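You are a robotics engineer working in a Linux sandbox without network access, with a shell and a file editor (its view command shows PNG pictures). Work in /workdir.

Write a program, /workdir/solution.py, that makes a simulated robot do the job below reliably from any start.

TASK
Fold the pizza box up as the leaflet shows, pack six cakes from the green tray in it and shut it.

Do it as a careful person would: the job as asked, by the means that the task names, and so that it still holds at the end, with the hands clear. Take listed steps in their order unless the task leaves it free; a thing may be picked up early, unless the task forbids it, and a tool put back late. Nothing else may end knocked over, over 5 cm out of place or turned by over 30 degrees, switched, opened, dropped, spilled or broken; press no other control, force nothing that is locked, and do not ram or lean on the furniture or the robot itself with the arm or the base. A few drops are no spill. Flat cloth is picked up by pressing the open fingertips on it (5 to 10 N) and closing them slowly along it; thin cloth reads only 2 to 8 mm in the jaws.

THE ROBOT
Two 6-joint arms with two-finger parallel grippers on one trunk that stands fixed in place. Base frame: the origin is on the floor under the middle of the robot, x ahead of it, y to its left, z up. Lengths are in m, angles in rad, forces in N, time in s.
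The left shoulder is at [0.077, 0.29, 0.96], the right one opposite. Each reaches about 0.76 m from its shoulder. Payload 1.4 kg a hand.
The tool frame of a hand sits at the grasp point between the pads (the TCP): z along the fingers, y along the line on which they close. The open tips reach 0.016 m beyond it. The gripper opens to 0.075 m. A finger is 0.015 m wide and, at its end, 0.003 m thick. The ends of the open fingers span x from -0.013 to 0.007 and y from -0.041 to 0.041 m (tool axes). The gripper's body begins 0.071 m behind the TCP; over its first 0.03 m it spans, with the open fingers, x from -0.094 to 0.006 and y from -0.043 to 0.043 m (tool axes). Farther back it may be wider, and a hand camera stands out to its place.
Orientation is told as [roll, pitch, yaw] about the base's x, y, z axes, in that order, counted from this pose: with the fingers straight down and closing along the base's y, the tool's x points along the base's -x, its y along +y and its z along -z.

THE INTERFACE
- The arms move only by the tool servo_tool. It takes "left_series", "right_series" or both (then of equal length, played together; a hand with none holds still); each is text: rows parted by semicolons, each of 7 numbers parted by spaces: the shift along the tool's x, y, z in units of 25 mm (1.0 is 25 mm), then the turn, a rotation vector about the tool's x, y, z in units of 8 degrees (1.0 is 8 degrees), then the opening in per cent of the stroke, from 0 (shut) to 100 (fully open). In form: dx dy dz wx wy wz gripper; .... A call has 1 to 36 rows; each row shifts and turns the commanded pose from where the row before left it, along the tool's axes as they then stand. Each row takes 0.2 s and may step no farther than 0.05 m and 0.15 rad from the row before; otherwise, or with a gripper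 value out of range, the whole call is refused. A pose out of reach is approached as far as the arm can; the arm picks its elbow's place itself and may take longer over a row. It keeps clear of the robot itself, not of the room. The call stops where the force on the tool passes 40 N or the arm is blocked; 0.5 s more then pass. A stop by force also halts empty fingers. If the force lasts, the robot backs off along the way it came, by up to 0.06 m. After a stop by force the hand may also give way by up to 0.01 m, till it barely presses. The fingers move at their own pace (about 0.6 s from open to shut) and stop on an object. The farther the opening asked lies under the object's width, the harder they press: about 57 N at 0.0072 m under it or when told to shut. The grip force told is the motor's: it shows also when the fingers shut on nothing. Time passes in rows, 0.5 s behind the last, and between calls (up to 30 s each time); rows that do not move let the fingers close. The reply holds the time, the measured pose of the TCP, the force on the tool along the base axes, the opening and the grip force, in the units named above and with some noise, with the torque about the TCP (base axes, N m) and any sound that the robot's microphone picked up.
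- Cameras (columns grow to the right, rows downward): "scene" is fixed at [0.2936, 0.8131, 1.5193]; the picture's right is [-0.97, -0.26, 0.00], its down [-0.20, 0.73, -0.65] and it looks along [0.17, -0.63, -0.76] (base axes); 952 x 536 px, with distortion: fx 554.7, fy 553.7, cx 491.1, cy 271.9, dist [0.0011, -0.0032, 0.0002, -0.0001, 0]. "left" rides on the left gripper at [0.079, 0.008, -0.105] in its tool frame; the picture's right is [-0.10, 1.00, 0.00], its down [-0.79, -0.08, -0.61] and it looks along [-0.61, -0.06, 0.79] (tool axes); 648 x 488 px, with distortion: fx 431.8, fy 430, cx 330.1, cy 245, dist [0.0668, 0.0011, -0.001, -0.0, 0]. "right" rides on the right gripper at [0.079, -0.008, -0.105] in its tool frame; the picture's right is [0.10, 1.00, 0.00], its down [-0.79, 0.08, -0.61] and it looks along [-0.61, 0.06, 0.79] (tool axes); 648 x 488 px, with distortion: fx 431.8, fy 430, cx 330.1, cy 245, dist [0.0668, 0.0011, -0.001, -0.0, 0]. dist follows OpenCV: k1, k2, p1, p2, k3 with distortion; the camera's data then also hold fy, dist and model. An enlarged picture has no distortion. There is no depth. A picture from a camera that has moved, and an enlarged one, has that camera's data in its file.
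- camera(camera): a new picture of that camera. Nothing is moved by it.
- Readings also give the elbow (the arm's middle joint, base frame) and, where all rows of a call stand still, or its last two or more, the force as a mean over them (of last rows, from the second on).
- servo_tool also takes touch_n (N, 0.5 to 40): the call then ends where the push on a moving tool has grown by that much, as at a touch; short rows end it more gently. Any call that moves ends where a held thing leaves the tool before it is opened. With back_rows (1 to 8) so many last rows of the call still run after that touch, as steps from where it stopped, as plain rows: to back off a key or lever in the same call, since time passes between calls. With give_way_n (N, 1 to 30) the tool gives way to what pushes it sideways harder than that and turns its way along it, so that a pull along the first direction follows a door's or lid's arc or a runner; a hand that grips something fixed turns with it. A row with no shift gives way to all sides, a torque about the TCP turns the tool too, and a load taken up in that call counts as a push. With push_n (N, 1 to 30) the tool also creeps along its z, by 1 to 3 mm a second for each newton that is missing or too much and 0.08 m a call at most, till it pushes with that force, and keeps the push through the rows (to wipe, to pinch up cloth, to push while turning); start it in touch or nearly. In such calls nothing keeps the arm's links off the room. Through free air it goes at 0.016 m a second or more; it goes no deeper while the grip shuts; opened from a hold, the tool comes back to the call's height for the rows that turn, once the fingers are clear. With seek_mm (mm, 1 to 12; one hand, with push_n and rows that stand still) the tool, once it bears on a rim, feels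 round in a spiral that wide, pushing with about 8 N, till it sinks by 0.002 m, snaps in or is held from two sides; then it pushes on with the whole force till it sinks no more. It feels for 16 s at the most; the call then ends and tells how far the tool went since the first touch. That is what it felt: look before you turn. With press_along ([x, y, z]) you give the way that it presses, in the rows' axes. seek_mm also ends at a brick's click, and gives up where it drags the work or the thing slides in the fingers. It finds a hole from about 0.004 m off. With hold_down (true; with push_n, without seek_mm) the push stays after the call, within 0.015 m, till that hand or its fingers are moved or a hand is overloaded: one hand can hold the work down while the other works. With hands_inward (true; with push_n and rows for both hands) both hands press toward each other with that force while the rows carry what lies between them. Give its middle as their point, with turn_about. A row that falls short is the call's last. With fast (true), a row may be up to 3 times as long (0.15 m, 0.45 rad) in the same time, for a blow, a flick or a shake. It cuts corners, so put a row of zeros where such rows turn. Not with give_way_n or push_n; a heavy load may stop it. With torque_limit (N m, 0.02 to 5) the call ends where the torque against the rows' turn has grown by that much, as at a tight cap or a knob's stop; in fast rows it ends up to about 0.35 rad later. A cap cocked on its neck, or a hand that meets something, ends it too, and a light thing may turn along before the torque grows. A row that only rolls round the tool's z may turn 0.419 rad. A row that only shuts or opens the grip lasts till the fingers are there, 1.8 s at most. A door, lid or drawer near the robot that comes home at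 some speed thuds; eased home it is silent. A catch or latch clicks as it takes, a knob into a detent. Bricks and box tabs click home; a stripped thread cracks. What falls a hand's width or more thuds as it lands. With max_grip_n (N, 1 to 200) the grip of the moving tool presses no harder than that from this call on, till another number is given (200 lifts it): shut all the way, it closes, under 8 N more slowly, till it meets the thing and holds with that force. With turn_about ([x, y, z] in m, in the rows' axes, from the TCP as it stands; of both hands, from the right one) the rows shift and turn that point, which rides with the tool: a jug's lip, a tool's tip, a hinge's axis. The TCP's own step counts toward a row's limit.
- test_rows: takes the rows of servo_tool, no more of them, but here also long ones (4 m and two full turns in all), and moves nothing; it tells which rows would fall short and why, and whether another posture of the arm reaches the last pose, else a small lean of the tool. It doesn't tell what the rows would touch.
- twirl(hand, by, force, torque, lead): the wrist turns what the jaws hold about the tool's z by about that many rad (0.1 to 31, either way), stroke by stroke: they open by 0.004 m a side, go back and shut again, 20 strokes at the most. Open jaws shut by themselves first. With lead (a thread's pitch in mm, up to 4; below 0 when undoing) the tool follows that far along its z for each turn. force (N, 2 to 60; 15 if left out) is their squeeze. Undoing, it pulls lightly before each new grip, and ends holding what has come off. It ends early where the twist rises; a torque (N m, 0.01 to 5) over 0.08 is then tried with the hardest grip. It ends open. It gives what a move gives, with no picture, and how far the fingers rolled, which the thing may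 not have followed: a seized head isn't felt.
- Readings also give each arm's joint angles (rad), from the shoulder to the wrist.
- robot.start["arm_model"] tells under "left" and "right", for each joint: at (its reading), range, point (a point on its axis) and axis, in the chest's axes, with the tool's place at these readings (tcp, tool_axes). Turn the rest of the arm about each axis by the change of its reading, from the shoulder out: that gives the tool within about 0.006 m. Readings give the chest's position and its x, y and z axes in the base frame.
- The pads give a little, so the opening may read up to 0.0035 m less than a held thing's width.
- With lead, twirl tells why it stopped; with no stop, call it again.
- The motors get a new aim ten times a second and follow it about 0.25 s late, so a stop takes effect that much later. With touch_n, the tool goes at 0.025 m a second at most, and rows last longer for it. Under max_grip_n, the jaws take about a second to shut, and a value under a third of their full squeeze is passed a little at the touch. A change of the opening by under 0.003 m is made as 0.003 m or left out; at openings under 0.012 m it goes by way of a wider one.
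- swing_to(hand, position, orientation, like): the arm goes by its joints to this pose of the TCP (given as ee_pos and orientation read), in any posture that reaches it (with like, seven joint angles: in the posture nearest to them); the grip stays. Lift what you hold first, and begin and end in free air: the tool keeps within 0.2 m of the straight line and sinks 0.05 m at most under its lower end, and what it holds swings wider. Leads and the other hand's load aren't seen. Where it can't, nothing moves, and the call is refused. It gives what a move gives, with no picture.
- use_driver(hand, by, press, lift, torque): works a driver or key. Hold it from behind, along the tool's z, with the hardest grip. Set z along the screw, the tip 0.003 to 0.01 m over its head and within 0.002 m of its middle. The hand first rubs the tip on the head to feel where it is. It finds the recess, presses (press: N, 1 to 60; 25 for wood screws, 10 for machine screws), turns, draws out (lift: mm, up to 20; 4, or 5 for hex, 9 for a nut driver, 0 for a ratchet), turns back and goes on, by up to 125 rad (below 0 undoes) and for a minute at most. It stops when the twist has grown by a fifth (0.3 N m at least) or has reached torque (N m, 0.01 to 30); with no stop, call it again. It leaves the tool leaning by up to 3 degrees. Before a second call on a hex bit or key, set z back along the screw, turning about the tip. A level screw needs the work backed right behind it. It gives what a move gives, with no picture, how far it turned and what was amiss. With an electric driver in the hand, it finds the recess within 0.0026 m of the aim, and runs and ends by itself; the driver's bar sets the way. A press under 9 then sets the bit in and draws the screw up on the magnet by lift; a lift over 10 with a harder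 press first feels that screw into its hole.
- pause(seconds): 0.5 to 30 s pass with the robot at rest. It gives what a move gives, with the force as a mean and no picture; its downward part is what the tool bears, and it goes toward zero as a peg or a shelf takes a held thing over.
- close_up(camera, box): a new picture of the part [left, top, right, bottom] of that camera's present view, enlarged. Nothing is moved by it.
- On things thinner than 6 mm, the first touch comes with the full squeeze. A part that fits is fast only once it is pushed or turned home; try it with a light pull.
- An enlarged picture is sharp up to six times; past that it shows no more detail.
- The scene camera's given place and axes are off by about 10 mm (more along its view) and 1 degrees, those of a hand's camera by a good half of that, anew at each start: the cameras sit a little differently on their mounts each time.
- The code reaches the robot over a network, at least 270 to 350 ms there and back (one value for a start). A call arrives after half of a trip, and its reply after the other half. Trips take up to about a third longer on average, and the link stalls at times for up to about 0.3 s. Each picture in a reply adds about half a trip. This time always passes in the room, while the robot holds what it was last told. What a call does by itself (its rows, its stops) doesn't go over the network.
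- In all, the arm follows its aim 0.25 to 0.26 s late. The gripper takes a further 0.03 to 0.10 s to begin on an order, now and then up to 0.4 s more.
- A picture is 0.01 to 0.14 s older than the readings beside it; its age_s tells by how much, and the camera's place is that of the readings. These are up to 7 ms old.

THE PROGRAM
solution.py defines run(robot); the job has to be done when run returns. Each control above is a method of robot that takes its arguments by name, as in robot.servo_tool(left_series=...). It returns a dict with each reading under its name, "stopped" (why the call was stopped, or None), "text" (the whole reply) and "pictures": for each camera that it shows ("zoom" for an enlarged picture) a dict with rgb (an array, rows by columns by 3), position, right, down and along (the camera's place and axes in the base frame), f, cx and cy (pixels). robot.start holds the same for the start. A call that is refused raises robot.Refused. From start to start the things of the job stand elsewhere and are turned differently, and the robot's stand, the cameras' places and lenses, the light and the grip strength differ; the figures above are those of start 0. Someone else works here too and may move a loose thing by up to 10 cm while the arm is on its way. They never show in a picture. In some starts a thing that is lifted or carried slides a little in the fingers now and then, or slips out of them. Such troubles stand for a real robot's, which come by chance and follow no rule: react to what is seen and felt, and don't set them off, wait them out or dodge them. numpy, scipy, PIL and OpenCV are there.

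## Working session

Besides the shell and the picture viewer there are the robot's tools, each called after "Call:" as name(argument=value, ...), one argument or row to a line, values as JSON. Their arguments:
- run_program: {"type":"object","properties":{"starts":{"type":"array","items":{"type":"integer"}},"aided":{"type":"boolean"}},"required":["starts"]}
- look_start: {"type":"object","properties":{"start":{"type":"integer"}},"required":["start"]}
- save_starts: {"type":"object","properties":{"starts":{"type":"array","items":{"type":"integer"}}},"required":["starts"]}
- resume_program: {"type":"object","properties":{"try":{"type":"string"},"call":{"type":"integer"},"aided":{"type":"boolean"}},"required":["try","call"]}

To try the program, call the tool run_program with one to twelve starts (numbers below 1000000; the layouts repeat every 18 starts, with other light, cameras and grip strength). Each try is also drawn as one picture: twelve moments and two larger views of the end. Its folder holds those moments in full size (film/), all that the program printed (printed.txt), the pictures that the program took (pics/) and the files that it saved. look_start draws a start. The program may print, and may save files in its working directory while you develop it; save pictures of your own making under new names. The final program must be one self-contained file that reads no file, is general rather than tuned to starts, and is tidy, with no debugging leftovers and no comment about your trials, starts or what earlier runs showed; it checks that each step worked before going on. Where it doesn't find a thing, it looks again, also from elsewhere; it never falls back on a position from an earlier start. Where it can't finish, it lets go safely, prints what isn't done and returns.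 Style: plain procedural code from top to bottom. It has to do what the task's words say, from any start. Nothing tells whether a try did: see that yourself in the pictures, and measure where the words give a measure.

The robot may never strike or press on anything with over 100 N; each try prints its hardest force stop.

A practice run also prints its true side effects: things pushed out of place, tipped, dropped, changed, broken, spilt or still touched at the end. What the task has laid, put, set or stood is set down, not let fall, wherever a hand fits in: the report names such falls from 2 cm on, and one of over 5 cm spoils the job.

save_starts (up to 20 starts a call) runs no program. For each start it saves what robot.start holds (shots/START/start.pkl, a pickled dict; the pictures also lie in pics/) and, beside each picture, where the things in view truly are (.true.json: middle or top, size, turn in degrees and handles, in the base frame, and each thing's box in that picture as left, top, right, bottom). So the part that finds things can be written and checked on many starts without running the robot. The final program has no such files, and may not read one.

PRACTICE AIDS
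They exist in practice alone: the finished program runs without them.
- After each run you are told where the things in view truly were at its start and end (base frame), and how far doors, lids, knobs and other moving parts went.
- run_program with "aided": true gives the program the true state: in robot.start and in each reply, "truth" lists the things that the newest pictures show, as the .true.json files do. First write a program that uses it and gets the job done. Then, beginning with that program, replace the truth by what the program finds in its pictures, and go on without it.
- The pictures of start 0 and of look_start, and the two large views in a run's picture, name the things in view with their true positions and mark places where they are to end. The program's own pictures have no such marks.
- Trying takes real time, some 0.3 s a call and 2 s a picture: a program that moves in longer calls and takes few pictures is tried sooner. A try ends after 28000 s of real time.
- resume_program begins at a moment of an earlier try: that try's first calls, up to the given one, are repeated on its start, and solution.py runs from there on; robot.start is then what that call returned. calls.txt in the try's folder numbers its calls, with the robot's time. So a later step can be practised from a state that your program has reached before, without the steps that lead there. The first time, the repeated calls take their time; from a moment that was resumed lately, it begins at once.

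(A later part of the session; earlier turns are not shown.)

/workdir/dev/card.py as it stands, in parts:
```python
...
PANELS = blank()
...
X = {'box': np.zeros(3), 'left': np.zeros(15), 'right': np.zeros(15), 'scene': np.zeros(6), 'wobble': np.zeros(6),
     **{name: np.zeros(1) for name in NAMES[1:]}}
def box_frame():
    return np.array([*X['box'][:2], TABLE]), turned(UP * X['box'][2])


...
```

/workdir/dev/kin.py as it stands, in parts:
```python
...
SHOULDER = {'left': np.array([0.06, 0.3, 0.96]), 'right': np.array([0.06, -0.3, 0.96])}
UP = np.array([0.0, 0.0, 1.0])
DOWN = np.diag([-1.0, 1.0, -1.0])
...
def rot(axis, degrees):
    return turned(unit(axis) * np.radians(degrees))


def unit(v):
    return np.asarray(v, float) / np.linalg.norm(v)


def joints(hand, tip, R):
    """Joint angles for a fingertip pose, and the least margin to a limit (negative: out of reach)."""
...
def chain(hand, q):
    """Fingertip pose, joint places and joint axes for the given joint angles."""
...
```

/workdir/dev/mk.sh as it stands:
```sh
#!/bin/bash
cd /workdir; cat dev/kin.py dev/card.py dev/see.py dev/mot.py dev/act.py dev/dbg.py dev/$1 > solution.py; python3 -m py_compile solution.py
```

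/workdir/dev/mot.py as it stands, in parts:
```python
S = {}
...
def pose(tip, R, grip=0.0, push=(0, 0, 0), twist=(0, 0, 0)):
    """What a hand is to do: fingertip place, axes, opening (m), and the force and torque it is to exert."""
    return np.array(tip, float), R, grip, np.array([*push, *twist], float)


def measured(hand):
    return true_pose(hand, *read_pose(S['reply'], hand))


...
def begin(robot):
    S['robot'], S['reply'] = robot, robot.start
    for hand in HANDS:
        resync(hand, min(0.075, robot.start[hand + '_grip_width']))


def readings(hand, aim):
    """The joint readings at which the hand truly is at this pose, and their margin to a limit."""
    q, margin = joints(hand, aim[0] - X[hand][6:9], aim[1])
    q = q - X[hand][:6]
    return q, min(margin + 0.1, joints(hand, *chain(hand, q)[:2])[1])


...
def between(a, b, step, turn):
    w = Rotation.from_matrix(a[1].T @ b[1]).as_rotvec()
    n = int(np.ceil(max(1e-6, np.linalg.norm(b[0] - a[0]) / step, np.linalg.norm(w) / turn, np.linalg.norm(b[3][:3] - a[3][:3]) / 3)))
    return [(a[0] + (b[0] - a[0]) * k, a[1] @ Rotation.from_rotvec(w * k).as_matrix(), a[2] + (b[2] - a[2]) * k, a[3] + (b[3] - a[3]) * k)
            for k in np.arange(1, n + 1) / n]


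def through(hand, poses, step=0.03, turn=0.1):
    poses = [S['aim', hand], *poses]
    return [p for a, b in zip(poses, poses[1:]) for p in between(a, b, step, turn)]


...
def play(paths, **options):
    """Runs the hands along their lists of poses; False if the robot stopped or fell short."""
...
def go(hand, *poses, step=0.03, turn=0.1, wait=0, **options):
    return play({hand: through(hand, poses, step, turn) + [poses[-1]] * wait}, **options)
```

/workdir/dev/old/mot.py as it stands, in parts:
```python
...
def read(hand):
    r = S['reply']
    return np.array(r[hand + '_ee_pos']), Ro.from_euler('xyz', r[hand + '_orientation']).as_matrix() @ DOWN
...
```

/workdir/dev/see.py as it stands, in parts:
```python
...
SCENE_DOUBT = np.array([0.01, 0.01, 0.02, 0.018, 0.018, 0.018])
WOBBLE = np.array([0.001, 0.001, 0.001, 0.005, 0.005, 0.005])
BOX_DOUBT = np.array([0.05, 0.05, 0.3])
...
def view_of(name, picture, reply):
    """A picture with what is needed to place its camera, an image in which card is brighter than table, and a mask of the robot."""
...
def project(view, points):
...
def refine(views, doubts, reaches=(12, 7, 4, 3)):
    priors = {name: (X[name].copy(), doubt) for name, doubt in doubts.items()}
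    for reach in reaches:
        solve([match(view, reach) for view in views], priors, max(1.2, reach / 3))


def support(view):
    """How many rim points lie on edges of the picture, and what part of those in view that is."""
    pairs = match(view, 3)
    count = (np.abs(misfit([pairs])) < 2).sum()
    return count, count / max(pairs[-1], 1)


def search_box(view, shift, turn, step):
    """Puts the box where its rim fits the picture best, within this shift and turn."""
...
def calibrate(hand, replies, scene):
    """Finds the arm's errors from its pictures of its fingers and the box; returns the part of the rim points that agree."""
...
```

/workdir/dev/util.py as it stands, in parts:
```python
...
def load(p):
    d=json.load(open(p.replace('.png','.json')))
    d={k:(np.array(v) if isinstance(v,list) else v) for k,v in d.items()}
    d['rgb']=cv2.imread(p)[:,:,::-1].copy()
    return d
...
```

View /tmp/a.png

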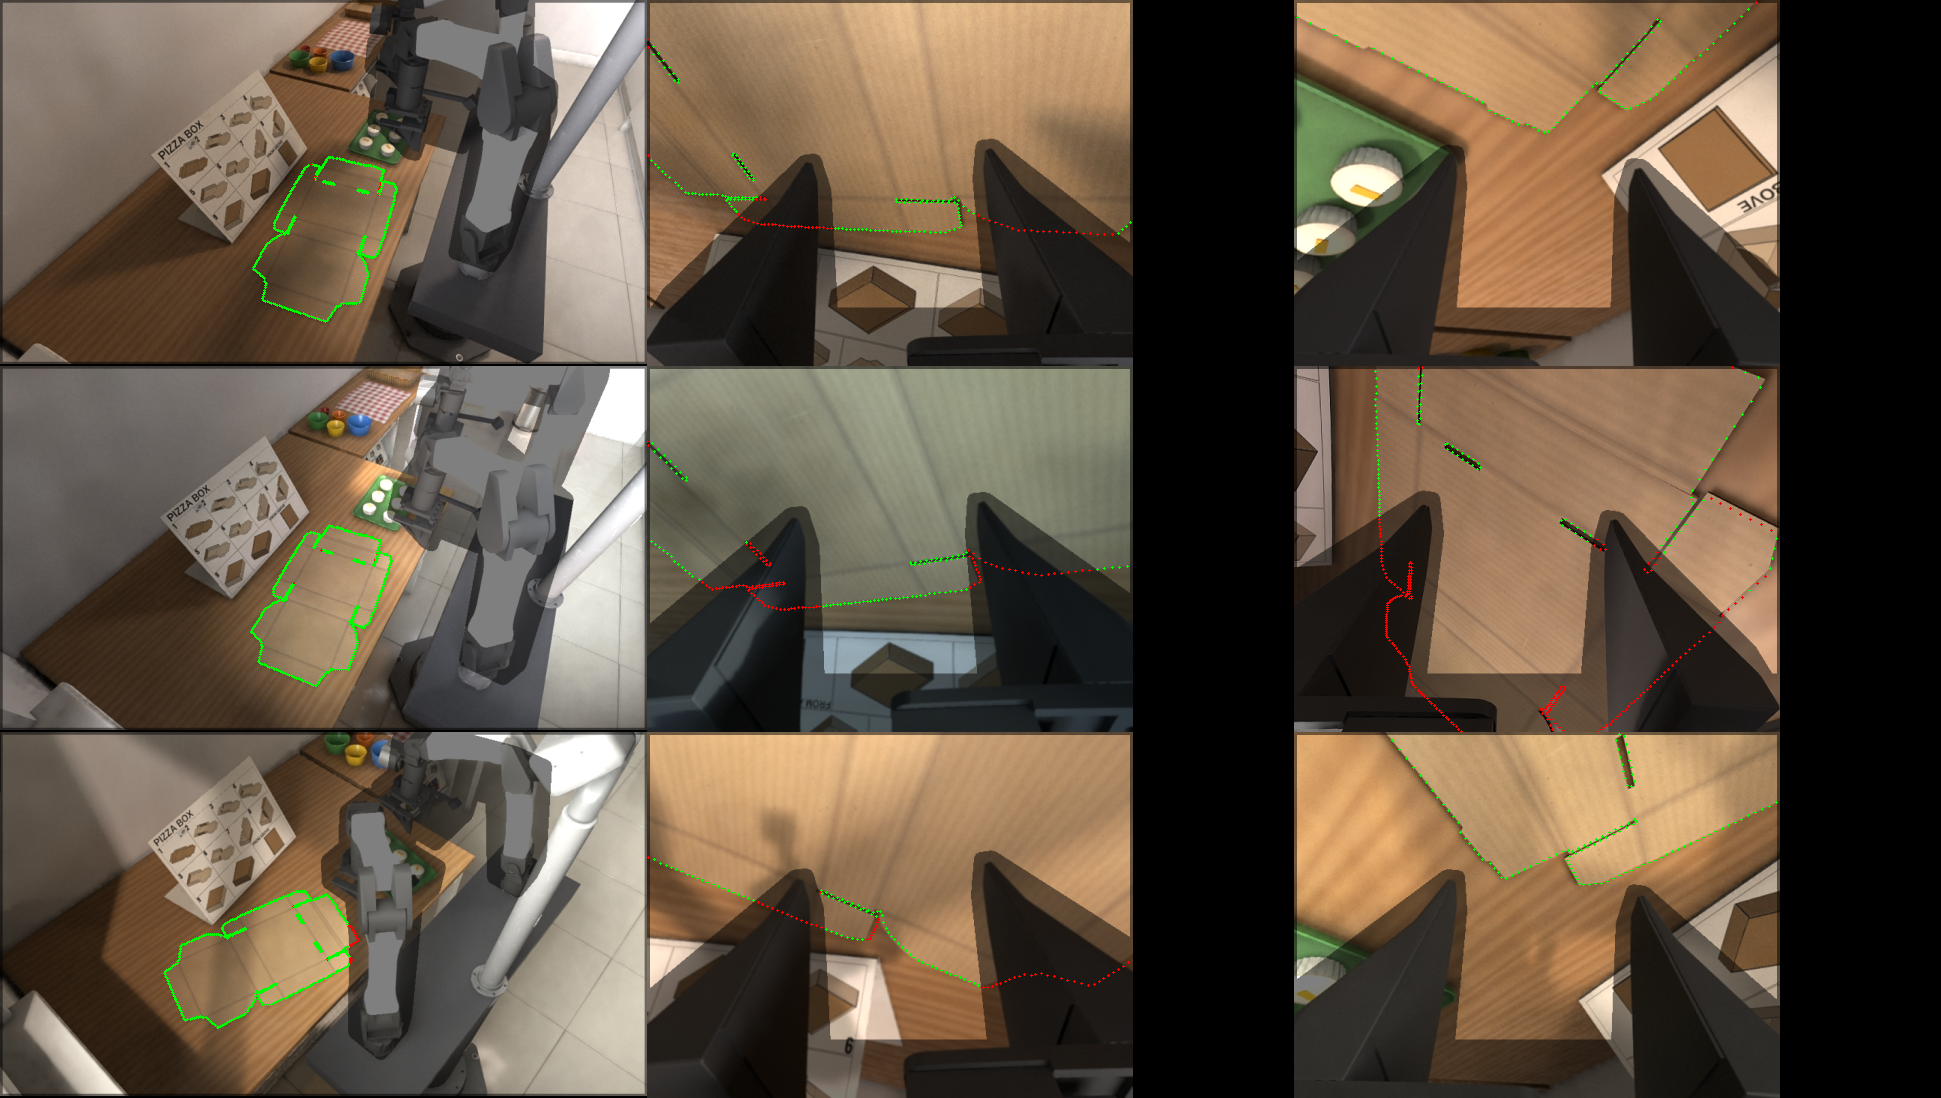

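```bash
cd /workdir; cat > dev/act.py <<'E'


GAZE = unit([-0.36, 0.0, 0.93])
EYE = np.array([0.079, 0.0, -0.121])
OPEN = 0.075


def facing(x):
    """Axes of an upright tool whose x points this way."""
    return np.array([unit(x), np.cross(-UP, unit(x)), -UP]).T


def outward(hand, point):
    return unit((point - SHOULDER[hand]) * [1, 1, 0])


def on_box(u, v, z=0.0):
    origin, B = box_frame()
    return origin + B @ [u, v, z]


def viewing(point, R, distance=0.3):
    return pose(point - R @ (EYE + GAZE * distance), R, OPEN)


def margin(hand, *poses):
    return min(readings(hand, aim)[1] for aim in poses)


def picture(name):
    reply = S['robot'].camera(camera=name)
    logpic(name, reply)
    return reply


def zoomed(point, size):
    """An enlarged view of the scene camera round this point."""
    x, y = project(S['scene'], point)
    half = size * S['scene']['f'] / np.linalg.norm(point - S['scene']['position'])
    reply = S['robot'].close_up(camera='scene', box=np.clip([x - 1.77 * half, y - half, x + 1.77 * half, y + half], 0, [951, 535] * 2).astype(int).tolist())
    logpic('zoom', reply)
    return view_of('scene', reply['pictures']['zoom'], reply)


def survey(hand, shots, scene=None):
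    """Calibrates an arm from pictures of the box, each given as (u, v, roll, lean sideways, lean to the shoulder)."""
    replies = []
    for u, v, roll, sideways, back in shots:
        point = on_box(u, v)
        out = outward(hand, point)
        aim = viewing(point, rot(out, sideways) @ rot(np.cross(out, UP), back) @ rot(UP, roll) @ facing(-out))
        if margin(hand, *through(hand, [aim])) > 0.05 and aim[0][0] > 0.26 and go(hand, aim, wait=1):
            replies.append(picture(hand))
    quality = calibrate(hand, replies, scene)
    S['aim', hand] = pose(*measured(hand), OPEN)
    print('calibrated', hand, len(replies), round(quality, 2), np.round(X[hand] * 1000))
    return quality


def crease(name, place):
    """A point on the table under a panel's hinge, the way from its parent to it, and its width."""
    outline = PANELS[name][1]
    along = unit(outline[1] - outline[0])
    out = np.cross(UP, along)
    point = (outline[0] + outline[1]) / 2 + np.abs(along) * place
    return on_box(*point[:2]), box_frame()[1] @ out, ((outline - outline[0]) @ out).max()


def pinch(point, out, R, inset, gap, lean, grip, press=0.0, both=0.0, lift=0.0):
    """Pose with one fingertip `inset` inside a hinge and the other `gap` from it toward the flap, leaning over the parent."""
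    T = rot(np.cross(out, UP), lean)
    anchor = point - inset * out + UP * 0.003 * (1 + np.sin(np.radians(lean)))
    arm = T @ out * gap / 2
    return pose(anchor + arm + T @ UP * lift, T @ R, grip, -UP * (press + both), np.cross(arm, UP) * (press - both))


def stroke(hand, name, place, peak, most=48):
    """One pinch across a crease: one finger holds the parent down, the other lifts the flap toward the peak angle."""
    point, out, width = crease(name, place)
    angle = np.radians(X[name][0])
    flat = X[name][0] < 8
    reach = width * np.cos(angle) + 0.0015 * np.sin(angle)
    inset = min(OPEN - 0.007 - reach, 0.04)
    R = max((facing(sign * np.cross(out, UP)) for sign in (-1, 1)),
            key=lambda R: margin(hand, *(pinch(point, out, R, inset, 0.06, lean, 0) for lean in (0, 35))))
    top = next((lean for lean in range(most, 25, -2) if margin(hand, pinch(point, out, R, inset, 0.05, lean, 0)) > 0.03), 25)
    at = lambda *a, **k: pinch(point, out, R, inset, *a, **k)
    level = -2.3 if flat else 0
    go(hand, at(OPEN, level, OPEN, lift=0.075), at(OPEN, level, OPEN, lift=0.012), step=0.025)
    go(hand, at(OPEN, level, OPEN), at(OPEN, level, OPEN, 15, 6 * flat), step=0.005, wait=1); show('down', [hand])
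    gap = inset + reach
    go(hand, at(gap, level, gap - 0.009, 15, 6 * flat), wait=5, max_grip_n=10 if flat else 5); show('shut', [hand])
    if angle < 0.7:
        gap = S['reply'][hand + '_grip_width']
        inset = np.clip(gap - reach, 0.005, inset + 0.004)
    high = max(0.0, width * np.sin(angle) - 0.003)
    path = []
    for lean in np.linspace(4, top, 12):
        bearing = np.radians(lean) + np.arctan2(high, gap)
        far = inset * np.cos(bearing) + np.sqrt(width ** 2 - (inset * np.sin(bearing)) ** 2)
        now = max(np.sqrt(max(far ** 2 - high ** 2, 0)), 0.03)
        path.append(at(now, lean, now - 0.008, 18))
    go(hand, *path, max_grip_n=6, wait=1); show('lean %d inset %.0f' % (top, inset * 1000), [hand])
    if inset > 0.024:
        now = inset * np.sin(np.radians(peak)) / np.sin(np.radians(peak - top))
        play({hand: between(S['aim', hand], at(now, top, now, 18), 0.0015, 1) + [at(now, top, now, 18)] * 3}, max_grip_n=8); show('over %.0f' % (now * 1000), [hand])
    play({hand: between(S['aim', hand], at(OPEN, top, OPEN, 8), 0.005, 1) + [at(OPEN, top, OPEN)] * 2})
    go(hand, at(OPEN, top, OPEN, lift=0.06), at(OPEN, 15, OPEN, lift=0.085), step=0.02); show('up', [hand])
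    return R
E
cat > dev/dbg.py <<'E'


import pickle, copy
LOG = []
PICS = []
np.set_printoptions(suppress=True, linewidth=200)
def dump():
    pickle.dump(dict(LOG=LOG, PICS=PICS), open('log.pkl', 'wb'))
def state():
    return copy.deepcopy(({k: v for k, v in S.items() if isinstance(k, tuple) or k == 'keep'}, X))
def log():
    r = S['reply']
    extra = [l for l in r['text'].split('\n') if not l.startswith(('time', 'left_', 'right_', 'chest', 'left joints', 'right joints'))]
    if extra: print('  >>', ' '.join(extra)[:260])
    LOG.append(({k: v for k, v in r.items() if k != 'pictures'}, *state())); dump()
def logpic(name, r):
    if 'truth' in r: S['reply'] = dict(S['reply'], truth=r['truth'])
    PICS.append((name, {k: v for k, v in r.items() if k != 'pictures'}, *state())); dump()
def truth():
    return {t['name'].replace('pizza box ', '').replace('left', 'near').replace('right', 'far'): t for t in S['reply'].get('truth', []) if t['name'] != 'cake'}
def true_angles():
    for n, t in truth().items():
        if n in X and 'now' in t: X[n] = np.array([float(t['now'])])
def show(tag='', hands=()):
    T = truth(); r = S['reply']; s = '%s t=%.0f' % (tag, r['time'] if 'time' in r else -1)
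    if 'pizza box' in T: b = T['pizza box']; s += ' box %s %s/%s' % (b['centre'][:2], b['yaw'], b['tilt'])
    ab = lambda n: ''.join(w[0] for w in n.split()).upper()
    s += ' ' + ' '.join('%s=%.0f' % (ab(n), t['now']) for n, t in T.items() if 'now' in t and abs(t['now']) > 0.6)
    for h in hands:
        p, R = measured(h); o, B = box_frame(); a = S['aim', h]
        s += ' | %s d%s r%s F%s g%.0f' % (np.round(B.T @ (p - o) * 1000).astype(int), np.round(B.T @ (p - a[0]) * 1000).astype(int), np.round(B.T @ Rotation.from_matrix(R @ a[1].T).as_rotvec(degrees=True)).astype(int), np.round(B.T @ r[h + '_wrist_force']).astype(int), r[h + '_grip_width'] * 1000)
    print(s)
def at(uvz, R, g=0, push=(0, 0, 0)):
    o, B = box_frame()
    return pose(o + B @ np.array(uvz, float) / 1000, B @ R, g / 1000, B @ np.array(push, float))
def tool(yaw, lean_dir=0, lean=0):
    a = np.radians(lean_dir)
    return rot([-np.sin(a), np.cos(a), 0], lean) @ rot([0, 0, 1], yaw) @ DOWN
def setup(robot):
    begin(robot)
    S['scene'] = view_of('scene', robot.start['pictures']['scene'], robot.start)
    X['box'] = np.array([0.44, 0.18, 0.0]); search_box(S['scene'], 0.24, 0.9, 0.008)
    refine([S['scene']], {'box': BOX_DOUBT, 'scene': SCENE_DOUBT}, (7, 4, 3))
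    survey('left', [(0, -90, 0, 0, 15), (60, -60, -85, 0, 25), (-60, 40, -85, 0, -15), (0, 110, 0, 30, 0), (0, 60, 0, -30, 0), (60, 200, 85, 0, 25), (-60, 100, 85, 0, -15), (0, 260, 0, 0, 0)], S['scene'])
def peek(hand, uvz, R, zoom=True):
    p = on_box(*np.array(uvz) / 1000)
    for tilt in (0, 10, 20, 30):
        aim = viewing(p, rot(np.cross(outward(hand, p), UP), tilt) @ R)
        if margin(hand, aim) > 0.05: break
    go(hand, aim, wait=1)
    if zoom: zoomed(on_box(0, 0.04), 0.2)
    r = picture(hand); true_angles()
    v = view_of(hand, r['pictures'][hand], r)
    search_box(v, 0.03, 0.12, 0.004); refine([v], {'box': BOX_DOUBT, 'wobble': WOBBLE}, (10, 6, 3))
    print('peek', np.round(X['box'] * [1000, 1000, 57.3], 1), np.round(support(v), 2)); X['wobble'] = np.zeros(6)
E
cat > dev/e6.py <<'E'


def run(robot):
    setup(robot); h = 'left'
    for N, d in ((8, (0, 30, 0)), (22, (-15, 30, 0))):
        R = tool(0); a = np.array([0, 0, 3.]); g = 75
        go(h, at(a + (0, 0, 60), R, g), at(a + (0, 0, 10), R, g)); go(h, at(a, R, g), at(a, R, g, (0, 0, -N)), step=0.005); show('press', [h])
        f = unit(d) * N * 0.5
        go(h, at(a, R, g, f + (0, 0, -N)), at(a + d, R, g, f + (0, 0, -N)), step=0.005); show('drag', [h])
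        go(h, at(a + d, R, g), at(a + d + (0, 0, 60), R, g))
        peek(h, (0, -50, 0), box_frame()[1] @ tool(-60), False)
    for name, u in (('near side', -100), ('far side', 100)):
        for k in range(4):
            R = stroke(h, name, 0, 143)
            peek(h, (u * 0.5, -30, 0), R, k != 1)
            if X[name][0] > 78: break
E
sh dev/mk.sh e6.py; python3 - <<'E'
import json
for s in range(18):
    T=json.load(open(f'/workdir/shots/{s}/pics/000_scene.true.json'));T=T if isinstance(T,list) else T['things']
    print(s,[(t['name'][10:],t['now']) for t in T if abs(t.get('now',0))>0.3],end='; ')
print([t for t in T if 'now' in t][0])
E
```

```text
0 []; 1 []; 2 []; 3 []; 4 []; 5 []; 6 []; 7 []; 8 []; 9 []; 10 []; 11 []; 12 []; 13 []; 14 []; 15 []; 16 []; 17 []; {'name': 'pizza box wall top', 'centre': [0.327, 0.041, 0.741], 'moves': 'turns', 'axis': [-0.99, 0.15, 0.0], 'pivot': [0.328, 0.045, 0.741], 'now': -0.0, 'shut_open': [90.0, 0.0], 'box': [478, 249, 537, 314]}
```

Call:
run_program(
  starts=[3,10],
  aided=true,
)

```text
start 3: the program crashed; ended at 0 s after 0 calls; force stops 0; side effects: none; picture: runs/014_start3/film.png
truly, at the start (base frame, m): pizza box middle [0.435, 0.186, 0.741], turned 6.0 degrees; cake middle [0.452, -0.251, 0.758], turned -1.0 degrees; pizza box inside top [0.435, 0.188, 0.743], turned 6.0 degrees; cake middle [0.454, -0.173, 0.758], turned -1.0 degrees; cake middle [0.376, -0.093, 0.758], turned -1.0 degrees; cake middle [0.374, -0.171, 0.758], turned -1.0 degrees; cake middle [0.372, -0.249, 0.758], turned -1.0 degrees; cake middle [0.456, -0.095, 0.758], turned -1.0 degrees; green tray middle [0.414, -0.172, 0.747], turned -1.0 degrees; pizza box left front ear middle [0.32, 0.066, 0.741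], turned to -0.0 degrees (shut 90.0, open 0.0); pizza box left side middle [0.308, 0.173, 0.741], turned to 0.0 degrees (shut 90.0, open 0.0); pizza box front wall middle [0.446, 0.08, 0.741], turned to -0.0 degrees (shut 90.0, open 0.0); pizza box wall top middle [0.449, 0.051, 0.741], turned to -0.0 degrees (shut 90.0, open 0.0); pizza box left back ear middle [0.297, 0.279, 0.741], turned to 0.0 degrees (shut 90.0, open 0.0); pizza box inner wall middle [0.452, 0.023, 0.741], turned to -0.0 degrees (shut 90.0, open 0.0); pizza box back wall middle [0.424, 0.293, 0.741], turned to -0.0 degrees (shut 90.0, open 0.0)
truly, at the end (base frame, m): pizza box middle [0.435, 0.186, 0.741], turned 6.0 degrees; cake middle [0.452, -0.251, 0.758], turned -1.0 degrees; pizza box inside top [0.435, 0.188, 0.743], turned 6.0 degrees; cake middle [0.454, -0.173, 0.758], turned -1.0 degrees; cake middle [0.376, -0.093, 0.758], turned -1.0 degrees; cake middle [0.374, -0.171, 0.758], turned -1.0 degrees; cake middle [0.372, -0.249, 0.758], turned -1.0 degrees; cake middle [0.456, -0.095, 0.758], turned -1.0 degrees; green tray middle [0.414, -0.172, 0.747], turned -1.0 degrees; pizza box left front ear middle [0.32, 0.066, 0.741], turned to -0.0 degrees (shut 90.0, open 0.0); pizza box left side middle [0.308, 0.173, 0.741], turned to 0.0 degrees (shut 90.0, open 0.0); pizza box front wall middle [0.446, 0.08, 0.741], turned to -0.0 degrees (shut 90.0, open 0.0); pizza box wall top middle [0.449, 0.051, 0.741], turned to -0.0 degrees (shut 90.0, open 0.0); pizza box left back ear middle [0.297, 0.279, 0.741], turned to 0.0 degrees (shut 90.0, open 0.0); pizza box inner wall middle [0.452, 0.023, 0.741], turned to -0.0 degrees (shut 90.0, open 0.0); pizza box back wall middle [0.424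, 0.293, 0.741], turned to -0.0 degrees (shut 90.0, open 0.0)
truly, parts that move: pizza box left front ear turns from 90 (shut) to 0 (open) degrees: -0 at the start, -0 to -0 on the way, -0 at the end; pizza box left side turns from 90 (shut) to 0 (open) degrees: 0 at the start, 0 to 0 on the way, 0 at the end; pizza box front wall turns from 90 (shut) to 0 (open) degrees: -0 at the start, -0 to -0 on the way, -0 at the end; pizza box wall top turns from 90 (shut) to 0 (open) degrees: -0 at the start, -0 to -0 on the way, -0 at the end; pizza box left back ear turns from 90 (shut) to 0 (open) degrees: 0 at the start, 0 to 0 on the way, 0 at the end; pizza box inner wall turns from 90 (shut) to 0 (open) degrees: -0 at the start, -0 to -0 on the way, -0 at the end; pizza box back wall turns from 90 (shut) to 0 (open) degrees: -0 at the start, -0 to -0 on the way, -0 at the end
Traceback (most recent call last):
  File "solution.py", line 606, in run
    setup(robot); h = 'left'
    ~~~~~^^^^^^^
  File "solution.py", line 591, in setup
    survey('left', [(0, -90, 0, 0, 15), (60, -60, -85, 0, 25), (-60, 40, -85, 0, -15), (0, 110, 0, 30, 0), (0, 60, 0, -30, 0), (60, 200, 85, 0, 25), (-60, 100, 85, 0, -15), (0, 260, 0, 0, 0)], S['scene'])
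    ~~~~~~^^^^^^^^^^^^^^^^^^^^^^^^^^^^^^^^^^^^^^^^^^^^^^^^^^^^^^^^^^^^^^^^^^^^^^^^^^^^^^^^^^^^^^^^^^^^^^^^^^^^^^^^^^^^^^^^^^^^^^^^^^^^^^^^^^^^^^^^^^^^^^^^^^^^^^^^^^^^^^^^^^^^^^^^^^^^^^^^^^^^^^^^^^^^^^^^^^
  File "solution.py", line 492, in survey
    quality = calibrate(hand, replies, scene)
  File "solution.py", line 329, in calibrate
    ends = finger_pixels(hand, views)
  File "solution.py", line 315, in finger_pixels
    edges = sum(slope / (slope + 0.05) for slope in slopes).astype(np.float32)
            ^^^^^^^^^^^^^^^^^^^^^^^^^^^^^^^^^^^^^^^^^^^^^^^^^^^^^^
AttributeError: 'int' object has no attribute 'astype'

start 10: the program crashed; ended at 0 s after 0 calls; force stops 0; side effects: none; picture: runs/014_start10/film.png
truly, at the start (base frame, m): pizza box middle [0.46, 0.209, 0.741], turned -19.0 degrees; cake middle [0.502, -0.197, 0.758], turned -101.0 degrees; pizza box inside top [0.46, 0.21, 0.743], turned -19.0 degrees; cake middle [0.349, -0.167, 0.758], turned -101.0 degrees; cake middle [0.41, -0.261, 0.758], turned -101.0 degrees; cake middle [0.487, -0.275, 0.758], turned -101.0 degrees; cake middle [0.425, -0.182, 0.758], turned -101.0 degrees; cake middle [0.334, -0.246, 0.758], turned -101.0 degrees; green tray middle [0.418, -0.221, 0.747], turned -101.0 degrees; pizza box left front ear middle [0.305, 0.148, 0.741], turned to -0.0 degrees (shut 90.0, open 0.0); pizza box inner wall middle [0.407, 0.053, 0.741], turned to -0.0 degrees (shut 90.0, open 0.0); pizza box wall top middle [0.416, 0.08, 0.741], turned to -0.0 degrees (shut 90.0, open 0.0); pizza box front wall middle [0.425, 0.107, 0.741], turned to -0.0 degrees (shut 90.0, open 0.0); pizza box left side middle [0.34, 0.25, 0.741], turned to 0.0 degrees (shut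 90.0, open 0.0); pizza box right front ear middle [0.545, 0.066, 0.741], turned to -0.0 degrees (shut 90.0, open 0.0); pizza box left back ear middle [0.374, 0.351, 0.741], turned to 0.0 degrees (shut 90.0, open 0.0)
truly, at the end (base frame, m): pizza box middle [0.46, 0.209, 0.741], turned -19.0 degrees; cake middle [0.502, -0.197, 0.758], turned -101.0 degrees; pizza box inside top [0.46, 0.21, 0.743], turned -19.0 degrees; cake middle [0.349, -0.167, 0.758], turned -101.0 degrees; cake middle [0.41, -0.261, 0.758], turned -101.0 degrees; cake middle [0.487, -0.275, 0.758], turned -101.0 degrees; cake middle [0.425, -0.182, 0.758], turned -101.0 degrees; cake middle [0.334, -0.246, 0.758], turned -101.0 degrees; green tray middle [0.418, -0.221, 0.747], turned -101.0 degrees; pizza box left front ear middle [0.305, 0.148, 0.741], turned to -0.0 degrees (shut 90.0, open 0.0); pizza box inner wall middle [0.407, 0.053, 0.741], turned to -0.0 degrees (shut 90.0, open 0.0); pizza box wall top middle [0.416, 0.08, 0.741], turned to -0.0 degrees (shut 90.0, open 0.0); pizza box front wall middle [0.425, 0.107, 0.741], turned to -0.0 degrees (shut 90.0, open 0.0); pizza box left side middle [0.34, 0.25, 0.741], turned to 0.0 degrees (shut 90.0, open 0.0); pizza box right front ear middle [0.545, 0.066, 0.741], turned to -0.0 degrees (shut 90.0, open 0.0); pizza box left back ear middle [0.374, 0.351, 0.741], turned to 0.0 degrees (shut 90.0, open 0.0)
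truly, parts that move: pizza box left front ear turns from 90 (shut) to 0 (open) degrees: -0 at the start, -0 to -0 on the way, -0 at the end; pizza box inner wall turns from 90 (shut) to 0 (open) degrees: -0 at the start, -0 to -0 on the way, -0 at the end; pizza box wall top turns from 90 (shut) to 0 (open) degrees: -0 at the start, -0 to -0 on the way, -0 at the end; pizza box front wall turns from 90 (shut) to 0 (open) degrees: -0 at the start, -0 to -0 on the way, -0 at the end; pizza box left side turns from 90 (shut) to 0 (open) degrees: 0 at the start, 0 to 0 on the way, 0 at the end; pizza box right front ear turns from 90 (shut) to 0 (open) degrees: -0 at the start, -0 to -0 on the way, -0 at the end; pizza box left back ear turns from 90 (shut) to 0 (open) degrees: 0 at the start, 0 to 0 on the way, 0 at the end
Traceback (most recent call last):
  File "solution.py", line 606, in run
    setup(robot); h = 'left'
    ~~~~~^^^^^^^
  File "solution.py", line 591, in setup
    survey('left', [(0, -90, 0, 0, 15), (60, -60, -85, 0, 25), (-60, 40, -85, 0, -15), (0, 110, 0, 30, 0), (0, 60, 0, -30, 0), (60, 200, 85, 0, 25), (-60, 100, 85, 0, -15), (0, 260, 0, 0, 0)], S['scene'])
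    ~~~~~~^^^^^^^^^^^^^^^^^^^^^^^^^^^^^^^^^^^^^^^^^^^^^^^^^^^^^^^^^^^^^^^^^^^^^^^^^^^^^^^^^^^^^^^^^^^^^^^^^^^^^^^^^^^^^^^^^^^^^^^^^^^^^^^^^^^^^^^^^^^^^^^^^^^^^^^^^^^^^^^^^^^^^^^^^^^^^^^^^^^^^^^^^^^^^^^^^^
  File "solution.py", line 492, in survey
    quality = calibrate(hand, replies, scene)
  File "solution.py", line 329, in calibrate
    ends = finger_pixels(hand, views)
  File "solution.py", line 315, in finger_pixels
    edges = sum(slope / (slope + 0.05) for slope in slopes).astype(np.float32)
            ^^^^^^^^^^^^^^^^^^^^^^^^^^^^^^^^^^^^^^^^^^^^^^^^^^^^^^
AttributeError: 'int' object has no attribute 'astype'
```

```bash
cd /workdir; sed -i 's|        point = on_box(u, v)$|        point = on_box(u / 1000, v / 1000)|' dev/act.py; cat > dev/mock.py <<'E'
"""dry run: perfect arms, the box is drawn where the program believes it is"""
import sys,pickle,os,numpy as np,cv2
from scipy.spatial.transform import Rotation as Ro
os.chdir('/tmp'); G={'__name__':'sol'}; exec(compile(open('/workdir/solution.py').read(),'solution.py','exec'),G)
class Robot:
    class Refused(Exception): pass
    def __init__(s,k):
        s.start=pickle.load(open(f'/workdir/shots/{k}/start.pkl','rb')); s.start.pop('truth',None); s.r={k:v for k,v in s.start.items() if k!='pictures'}; s.r.update(text='',stopped=None); s.t=0; s.n=0; s.pics=0
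    def servo_tool(s,**k):
        s.n+=1
        for h in G['HANDS']:
            if h+'_series' in k:
                tip,R=G['read_pose'](s.r,h); p=tip-R@G['TIP']; rows=k[h+'_series'].split(';'); assert len(rows)<=36
                for row in rows:
                    x=np.array(row.split(),float); assert np.isfinite(x).all(); p=p+R@x[:3]*.025; R=R@G['turned'](np.radians(x[3:6]*8))
                s.r=dict(s.r,**{h+'_ee_pos':list(p),h+'_orientation':list(Ro.from_matrix(R@G['DOWN'].T).as_euler('xyz')),h+'_grip_width':x[6]*.00075})
        s.t+=len(rows)*.2+.9; s.r['time']=s.t; return dict(s.r,pictures={})
    def draw(s,c,name):
        im=np.zeros_like(c['rgb']); im[:]=(120,80,50); v=G['view_of'](name,dict(c,rgb=im),s.r); eye=G['lens'](v)[0]
        P=[G['placed'](o,np.full(len(o),k)) for k,(_,o) in enumerate(G['PANELS'].values())]
        for p in sorted(P,key=lambda p:-np.linalg.norm(p.mean(0)-eye)+10*p[:,2].mean()):
            n=G['unit'](np.cross(p[1]-p[0],p[-1]-p[0])); cv2.fillPoly(im,[np.clip(G['project'](v,p),-9999,9999).round().astype(np.int32)],tuple(float(a*(.75+.25*abs(n[2]))) for a in (200,170,120)))
        if name!='scene':
            tip,R=G['read_pose'](s.r,name)
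            for o,q in zip(G['FINGER_OUTLINES'][::1 if name=='left' else -1],G['project'](dict(v,name='scene'),tip+G['FINGER_ENDS']@R.T)): cv2.fillPoly(im,[np.int32(np.multiply(o,[1 if name=='left' else -1,1])+q)],(30,30,30))
        s.pics+=1; s.t+=.6; return dict(c,rgb=im)
    def camera(s,camera):
        c=dict(s.start['pictures'][camera])
        if camera!='scene':
            t0,R0=G['read_pose'](s.start,camera); t,R=G['read_pose'](s.r,camera); C=R@R0.T
            c['position']=t+C@(np.array(c['position'])-t0)
            for k in ('right','down','along'): c[k]=C@c[k]
        return dict(s.r,pictures={camera:s.draw(c,camera)})
    def close_up(s,camera,box):
        c=dict(s.start['pictures'][camera]); k=952/(box[2]-box[0]); c.update(f=c['f']*k,fy=c['f']*k,cx=(c['cx']-box[0])*k,cy=(c['cy']-box[1])*k,dist=(0,0))
        return dict(s.r,pictures={'zoom':s.draw(c,camera)})
    def pause(s,seconds): s.t+=seconds; return dict(s.r,pictures={})
G['dump']=lambda:None
r=Robot(int(sys.argv[1]) if len(sys.argv)>1 else 3); G['run'](r); print('mock: time %.0f calls %d pics %d'%(r.t,r.n,r.pics))
E
sh dev/mk.sh e6.py; time python3 dev/mock.py 10 | grep -E "REACH|calib|peek|mock|lean|Error" | head -30
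```

```text
calibrated left 2 0.81 [ 0. -1. -2.  5. -6.  4.  0.  1.  2. -0.  2.  3.  7.  1.  0.]
peek [464.  203.4 -18.9] [129.     0.81]
peek [464.2 203.  -19. ] [143.     0.84]
lean 38 inset 8 t=51  | [-87 -12 -38] d[ 29 -12 -61] r[-5 -8  0] F[0 0 0] g49
REACH left -0.13 2 8 [-0.34  1.03  1.1   1.68 -0.01  1.56]
peek [463.7 202.9 -18.9] [138.     0.82]
lean 38 inset 8 t=70  | [-86 -12 -38] d[ 29 -12 -61] r[-5 -8  0] F[0 0 0] g49
REACH left -0.13 2 8 [-0.34  1.03  1.1   1.67 -0.01  1.56]
peek [463.2 202.7 -18.8] [138.     0.82]
lean 38 inset 8 t=88  | [-86 -12 -38] d[ 30 -12 -61] r[-5 -8  0] F[0 0 0] g49
REACH left -0.13 2 8 [-0.34  1.03  1.11  1.67 -0.01  1.56]
peek [462.6 202.4 -18.7] [138.     0.82]
lean 38 inset 8 t=107  | [-86 -13 -38] d[ 30 -13 -60] r[-5 -8  0] F[0 0 0] g49
REACH left -0.13 2 8 [-0.34  1.02  1.11  1.67 -0.01  1.56]
peek [462.  202.1 -18.6] [138.     0.82]
REACH left -0.08 7 11 [-0.34  1.36  0.24  1.58 -0.    1.55]
REACH left 0.0 0 11 [-0.34  1.48  0.24  1.46 -0.    1.55]
REACH left 0.0 0 6 [-0.34  1.5   0.24  1.44 -0.    1.55]
lean 48 inset 8 t=126  | [-17  -7 -90] d[-129   -7 -116] r[-3 28  1] F[0 0 0] g48
peek [462.3 201.7 -18.7] [130.     0.81]
REACH left -0.09 4 8 [-0.34  1.36  0.24  1.58 -0.    1.56]
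REACH left 0.0 2 11 [-0.34  1.5   0.24  1.44 -0.    1.56]
REACH left 0.0 0 6 [-0.34  1.5   0.24  1.44 -0.    1.56]
lean 48 inset 8 t=146  | [-17  -7 -90] d[-129   -7 -116] r[-3 28  1] F[0 0 0] g48
peek [462.6 201.3 -18.8] [130.     0.81]
REACH left -0.09 4 8 [-0.34  1.36  0.24  1.58 -0.    1.56]
REACH left 0.0 2 11 [-0.34  1.5   0.24  1.44 -0.    1.56]
REACH left 0.0 0 6 [-0.34  1.5   0.24  1.44 -0.    1.56]
lean 48 inset 8 t=164  | [-17  -7 -90] d[-129   -7 -116] r[-3 28  1] F[0 0 0] g48
peek [462.7 200.8 -18.9] [130.     0.81]
real	0m9.526s
user	0m10.223s
sys	0m0.564s
```

```bash
cd /workdir; cat > /tmp/t6.py <<'E'
import numpy as np
for f in ['kin','card','see','mot','act']: exec(open('/workdir/dev/%s.py'%f).read())
np.set_printoptions(precision=2,suppress=True)
for box in ([.46,.21,-.33],[.36,.14,-.28],[.5,.235,.33],[.457,.042,-.35]):
  X['box']=np.array(box); print(box)
  for u,v,roll,sideways,back in [(0, -90, 0, 0, 15), (60, -60, -85, 0, 25), (-60, 40, -85, 0, -15), (0, 110, 0, 30, 0), (0, 60, 0, -30, 0), (60, 200, 85, 0, 25), (-60, 100, 85, 0, -15), (0, 260, 0, 0, 0)]:
    point = on_box(u/1000, v/1000); out = outward('left', point)
    aim = viewing(point, rot(out, sideways) @ rot(np.cross(out, UP), back) @ rot(UP, roll) @ facing(-out))
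    print(aim[0],*joints('left',*aim[:2]))
E
python3 /tmp/t6.py
```

```text
[0.46, 0.21, -0.33]
[0.37 0.15 0.89] [-0.44  0.21  1.89  0.77  0.   -0.  ] 0.7607127340433488
[0.44 0.19 0.88] [-0.41  0.17  2.07  0.47  0.02  1.44] 0.6165944394718199
[0.46 0.29 0.89] [-0.12  0.83  0.97  1.6  -0.01  1.45] -0.06585843654678158
[0.47 0.23 0.88] [-0.33  1.02  0.76  1.57  0.49 -0.41] -0.03444911606591128
[0.46 0.35 0.88] [ 0.29  0.93  0.93  1.5  -0.48  0.42] 0.03926093267640263
[0.52 0.34 0.88] [ 0.19  0.38  1.79  0.54 -0.02 -1.45] 0.6102057568217942
[0.48 0.3  0.89] [ 0.1   0.95  0.75  1.7   0.01 -1.45] -0.16442736756596377
[0.52 0.45 0.9 ] [0.31 1.2  0.24 1.7  0.   0.  ] -0.19110020018105267
[0.36, 0.14, -0.28]
[0.28 0.1  0.89] [-0.73  0.06  2.07  0.75  0.   -0.  ] 0.78314401429856
[0.36 0.13 0.88] [-0.66 -0.03  2.28  0.46  0.02  1.43] 0.6247954542772678
[0.36 0.21 0.89] [-0.43  0.46  1.57  1.37 -0.01  1.44] 0.16584731416712972
[0.35 0.17 0.88] [-0.62  0.58  1.52  1.29  0.47 -0.51] 0.24964602087325916
[0.37 0.28 0.88] [ 0.14  0.58  1.53  1.28 -0.47  0.52] 0.2526789849659832
[0.4  0.28 0.88] [ 0.09 -0.03  2.28  0.46 -0.02 -1.43] 0.6248942674196596
[0.36 0.22 0.89] [-0.13  0.46  1.57  1.37  0.01 -1.44] 0.16618903209057256
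[0.4  0.38 0.9 ] [0.24 0.5  1.45 1.19 0.   0.  ] 0.3470660395164824
[0.5, 0.235, 0.33]
[0.46 0.17 0.89] [-0.31  0.52  1.47  0.89 -0.   -0.  ] 0.6426075847346684
[0.51 0.24 0.88] [-0.23  0.37  1.8   0.53  0.02  1.45] 0.6103314034385912
[0.47 0.28 0.89] [-0.16  0.93  0.8   1.68 -0.01  1.45] -0.14432514637904004
[0.44 0.26 0.88] [-0.29  0.85  1.06  1.44  0.48 -0.44] 0.09252060597199208
[0.45 0.37 0.88] [ 0.35  0.93  0.93  1.5  -0.48  0.42] 0.03975363175976665
[0.44 0.39 0.88] [ 0.37  0.12  2.12  0.46 -0.02 -1.44] 0.6182556340613516
[0.45 0.28 0.89] [ 0.06  0.79  1.04  1.57  0.01 -1.45] -0.03804732231149033
[0.39 0.47 0.9 ] [ 0.47  0.57  1.34  1.22  0.   -0.  ] 0.3102023778894445
[0.457, 0.042, -0.35]
[0.38 0.   0.89] [-0.75  0.55  1.41  0.91 -0.    0.  ] 0.6234678259485833
[0.46 0.03 0.88] [-0.7   0.45  1.69  0.57  0.02  1.45] 0.6085209454322904
[0.46 0.11 0.89] [-0.54  1.22  0.24  1.94 -0.01  1.45] -0.40666720249235433
[0.44 0.08 0.88] [-0.69  1.28  0.24  1.81  0.49 -0.39] -0.2757544197409756
[0.49 0.18 0.88] [-0.11  1.28  0.24  1.81 -0.49  0.39] -0.27383563944761513
[0.51 0.19 0.88] [-0.13  0.39  1.78  0.54 -0.02 -1.45] 0.610014717393804
[0.46 0.12 0.89] [-0.34  1.22  0.24  1.95  0.01 -1.45] -0.4101890606675076
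[0.52 0.29 0.9 ] [-0.03  1.19  0.24  1.72  0.    0.  ] -0.18082795853657108
```

```bash
cd /workdir; python3 - <<'E'
s=open('dev/act.py').read()
s=s.replace('''def viewing(point, R, distance=0.3):
    return pose(point - R @ (EYE + GAZE * distance), R, OPEN)


def margin(hand, *poses):
    return min(readings(hand, aim)[1] for aim in poses)
''','''def margin(hand, *poses):
    return min(readings(hand, aim)[1] for aim in poses)


def eased(hand, aim, pivot=None):
    """The pose, leaned toward the shoulder about its tip or a pivot as far as the arm needs to reach it."""
    pivot = aim[0] if pivot is None else pivot
    turns = [rot(np.cross(outward(hand, aim[0]), UP), lean) for lean in range(0, 62, 2)]
    poses = [(pivot + T @ (aim[0] - pivot), T @ aim[1], *aim[2:]) for T in turns]
    return next((p for p in poses if margin(hand, p) > 0.05), aim)


def viewing(hand, point, R, distance=0.3):
    return eased(hand, pose(point - R @ (EYE + GAZE * distance), R, OPEN), point)


def travel(hand, aim, *then, **options):
    """Goes to a pose in free air by the joints, and on through further poses in straight lines."""
    a, b = (joints(hand, *p[:2])[0] for p in (S['aim', hand], aim))
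    way = [pose(*chain(hand, a + (b - a) * k)[:2], aim[2]) for k in np.linspace(0, 1, 2 + int(np.abs(b - a).max() / 0.1))[1:-1]]
    return go(hand, *way, aim, *then, step=0.04, turn=0.145, **options)
''')
s=s.replace('''        aim = viewing(point, rot(out, sideways) @ rot(np.cross(out, UP), back) @ rot(UP, roll) @ facing(-out))
        if margin(hand, *through(hand, [aim])) > 0.05 and aim[0][0] > 0.26 and go(hand, aim, wait=1):''','''        aim = viewing(hand, point, rot(out, sideways) @ rot(np.cross(out, UP), back) @ rot(UP, roll) @ facing(-out))
        if aim[0][0] > 0.26 and travel(hand, aim, wait=1):''')
s=s.replace('''    go(hand, at(OPEN, level, OPEN, lift=0.075), at(OPEN, level, OPEN, lift=0.012), step=0.025)
''','''    travel(hand, eased(hand, at(OPEN, level, OPEN, lift=0.075)), at(OPEN, level, OPEN, lift=0.012))
''')
s=s.replace('''go(hand, at(OPEN, top, OPEN, lift=0.06), at(OPEN, 15, OPEN, lift=0.085), step=0.02)''','''go(hand, eased(hand, at(OPEN, top, OPEN, lift=0.05)), eased(hand, at(OPEN, 15, OPEN, lift=0.085)), step=0.02)''')
open('dev/act.py','w').write(s)
s=open('dev/dbg.py').read()
s=s.replace('''    for tilt in (0, 10, 20, 30):
        aim = viewing(p, rot(np.cross(outward(hand, p), UP), tilt) @ R)
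        if margin(hand, aim) > 0.05: break
    go(hand, aim, wait=1)
''','''    travel(hand, viewing(hand, p, R), wait=1)
''')
open('dev/dbg.py','w').write(s)
E
sh dev/mk.sh e6.py; time python3 dev/mock.py 3 | grep -E "REACH|calib|mock|lean|Error" | head -30
```

```text
calibrated left 8 0.91 [-1. -8.  6. -1. -0.  1.  0.  0.  0. -0.  4.  3. 12.  1. -1.]
lean 42 inset 8 t=77  | [-78 -16 -42] d[ 36 -16 -66] r[ -7 -10  -3] F[-1  0  0] g49
lean 42 inset 8 t=96  | [-78 -16 -42] d[ 36 -16 -66] r[ -7 -10  -3] F[-1  0  0] g49
lean 42 inset 8 t=114  | [-78 -16 -42] d[ 36 -16 -66] r[ -7 -10  -3] F[-1  0  0] g49
lean 42 inset 8 t=133  | [-78 -16 -42] d[ 36 -16 -66] r[ -7 -10  -3] F[-1  0  0] g49
lean 48 inset 8 t=156  | [-13  45 -87] d[-125   45 -113] r[12 27 -3] F[-1  0  0] g48
lean 48 inset 8 t=176  | [-13  46 -87] d[-125   46 -113] r[13 27 -3] F[-1  0  0] g48
lean 48 inset 8 t=194  | [-13  46 -87] d[-125   46 -113] r[13 27 -3] F[-1  0  0] g48
lean 48 inset 8 t=214  | [-13  46 -87] d[-125   46 -113] r[13 27 -3] F[-1  0  0] g48
mock: time 222 calls 74 pics 24
real	0m19.711s
user	0m26.372s
sys	0m0.621s
```

```bash
cd /workdir; sed -i 's/, 18))$/, 14))/; s/now, 18)/now, 14)/g; s/max_grip_n=6, wait=1/max_grip_n=5, wait=1/' dev/act.py; grep -n "14)" dev/act.py; sh dev/mk.sh e6.py
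```

```text
117:        path.append(at(now, lean, now - 0.008, 14))
121:        play({hand: between(S['aim', hand], at(now, top, now, 14), 0.0015, 1) + [at(now, top, now, 14)] * 3}, max_grip_n=8); show('over %.0f' % (now * 1000), [hand])
```

Call:
run_program(
  starts=[3],
  aided=true,
)

```text
start 3: the program crashed; ended at 40 s after 16 calls; force stops 0; side effects: none; picture: runs/015_start3/film.png
truly, at the start (base frame, m): pizza box middle [0.435, 0.186, 0.741], turned 6.0 degrees; cake middle [0.452, -0.251, 0.758], turned -1.0 degrees; pizza box inside top [0.435, 0.188, 0.743], turned 6.0 degrees; cake middle [0.454, -0.173, 0.758], turned -1.0 degrees; cake middle [0.376, -0.093, 0.758], turned -1.0 degrees; cake middle [0.374, -0.171, 0.758], turned -1.0 degrees; cake middle [0.372, -0.249, 0.758], turned -1.0 degrees; cake middle [0.456, -0.095, 0.758], turned -1.0 degrees; green tray middle [0.414, -0.172, 0.747], turned -1.0 degrees; pizza box left front ear middle [0.32, 0.066, 0.741], turned to -0.0 degrees (shut 90.0, open 0.0); pizza box left side middle [0.308, 0.173, 0.741], turned to 0.0 degrees (shut 90.0, open 0.0); pizza box front wall middle [0.446, 0.08, 0.741], turned to -0.0 degrees (shut 90.0, open 0.0); pizza box wall top middle [0.449, 0.051, 0.741], turned to -0.0 degrees (shut 90.0, open 0.0); pizza box left back ear middle [0.297, 0.279, 0.741], turned to 0.0 degrees (shut 90.0, open 0.0); pizza box inner wall middle [0.452, 0.023, 0.741], turned to -0.0 degrees (shut 90.0, open 0.0); pizza box back wall middle [0.424, 0.293, 0.741], turned to -0.0 degrees (shut 90.0, open 0.0)
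truly, at the end (base frame, m): pizza box middle [0.435, 0.186, 0.741], turned 6.0 degrees; cake middle [0.452, -0.251, 0.758], turned -1.0 degrees; pizza box inside top [0.435, 0.188, 0.743], turned 6.0 degrees; cake middle [0.454, -0.173, 0.758], turned -1.0 degrees; cake middle [0.376, -0.093, 0.758], turned -1.0 degrees; cake middle [0.374, -0.171, 0.758], turned -1.0 degrees; cake middle [0.372, -0.249, 0.758], turned -1.0 degrees; cake middle [0.456, -0.095, 0.758], turned -1.0 degrees; pizza box lid middle [0.413, 0.394, 0.741], turned to 0.0 degrees (shut 90.0, open 0.0); pizza box lid flap middle [0.403, 0.491, 0.741], turned to 0.0 degrees (shut 90.0, open 0.0); pizza box left lid wing middle [0.297, 0.385, 0.741], turned to 0.0 degrees (shut 90.0, open 0.0); green tray middle [0.414, -0.172, 0.747], turned -1.0 degrees; pizza box back wall middle [0.424, 0.293, 0.741], turned to -0.0 degrees (shut 90.0, open 0.0); pizza box right lid wing middle [0.529, 0.41, 0.741], turned to 0.0 degrees (shut 90.0, open 0.0); pizza box left back ear middle [0.297, 0.279, 0.741], turned to 0.0 degrees (shut 90.0, open 0.0); pizza box right back ear middle [0.55, 0.306, 0.741], turned to 0.0 degrees (shut 90.0, open 0.0)
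truly, parts that move: pizza box left front ear turns from 90 (shut) to 0 (open) degrees: -0 at the start, -0 to -0 on the way, -0 at the end; pizza box left side turns from 90 (shut) to 0 (open) degrees: 0 at the start, 0 to 0 on the way, 0 at the end; pizza box front wall turns from 90 (shut) to 0 (open) degrees: -0 at the start, -0 to -0 on the way, -0 at the end; pizza box wall top turns from 90 (shut) to 0 (open) degrees: -0 at the start, -0 to -0 on the way, -0 at the end; pizza box left back ear turns from 90 (shut) to 0 (open) degrees: 0 at the start, 0 to 0 on the way, 0 at the end; pizza box inner wall turns from 90 (shut) to 0 (open) degrees: -0 at the start, -0 to -0 on the way, -0 at the end; pizza box back wall turns from 90 (shut) to 0 (open) degrees: -0 at the start, -0 to -0 on the way, -0 at the end; pizza box right side turns from 90 (shut) to 0 (open) degrees: 0 at the start, 0 to 0 on the way, 0 at the end
Traceback (most recent call last):
  File "solution.py", line 618, in run
    setup(robot); h = 'left'
    ~~~~~^^^^^^^
  File "solution.py", line 606, in setup
    survey('left', [(0, -90, 0, 0, 15), (60, -60, -85, 0, 25), (-60, 40, -85, 0, -15), (0, 110, 0, 30, 0), (0, 60, 0, -30, 0), (60, 200, 85, 0, 25), (-60, 100, 85, 0, -15), (0, 260, 0, 0, 0)], S['scene'])
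    ~~~~~~^^^^^^^^^^^^^^^^^^^^^^^^^^^^^^^^^^^^^^^^^^^^^^^^^^^^^^^^^^^^^^^^^^^^^^^^^^^^^^^^^^^^^^^^^^^^^^^^^^^^^^^^^^^^^^^^^^^^^^^^^^^^^^^^^^^^^^^^^^^^^^^^^^^^^^^^^^^^^^^^^^^^^^^^^^^^^^^^^^^^^^^^^^^^^^^^^^
  File "solution.py", line 507, in survey
    quality = calibrate(hand, replies, scene)
  File "solution.py", line 328, in calibrate
    views = [view_of(hand, reply['pictures'][hand], reply) for reply in replies]
             ~~~~~~~^^^^^^^^^^^^^^^^^^^^^^^^^^^^^^^^^^^^^^
  File "solution.py", line 176, in view_of
    view['tool'] = read_pose(reply, name)
                   ~~~~~~~~~^^^^^^^^^^^^^
  File "solution.py", line 153, in read_pose
    R = Rotation.from_euler('xyz', reply[hand + '_orientation']).as_matrix() @ DOWN
                                   ~~~~~^^^^^^^^^^^^^^^^^^^^^^^
KeyError: 'left_orientation'
```

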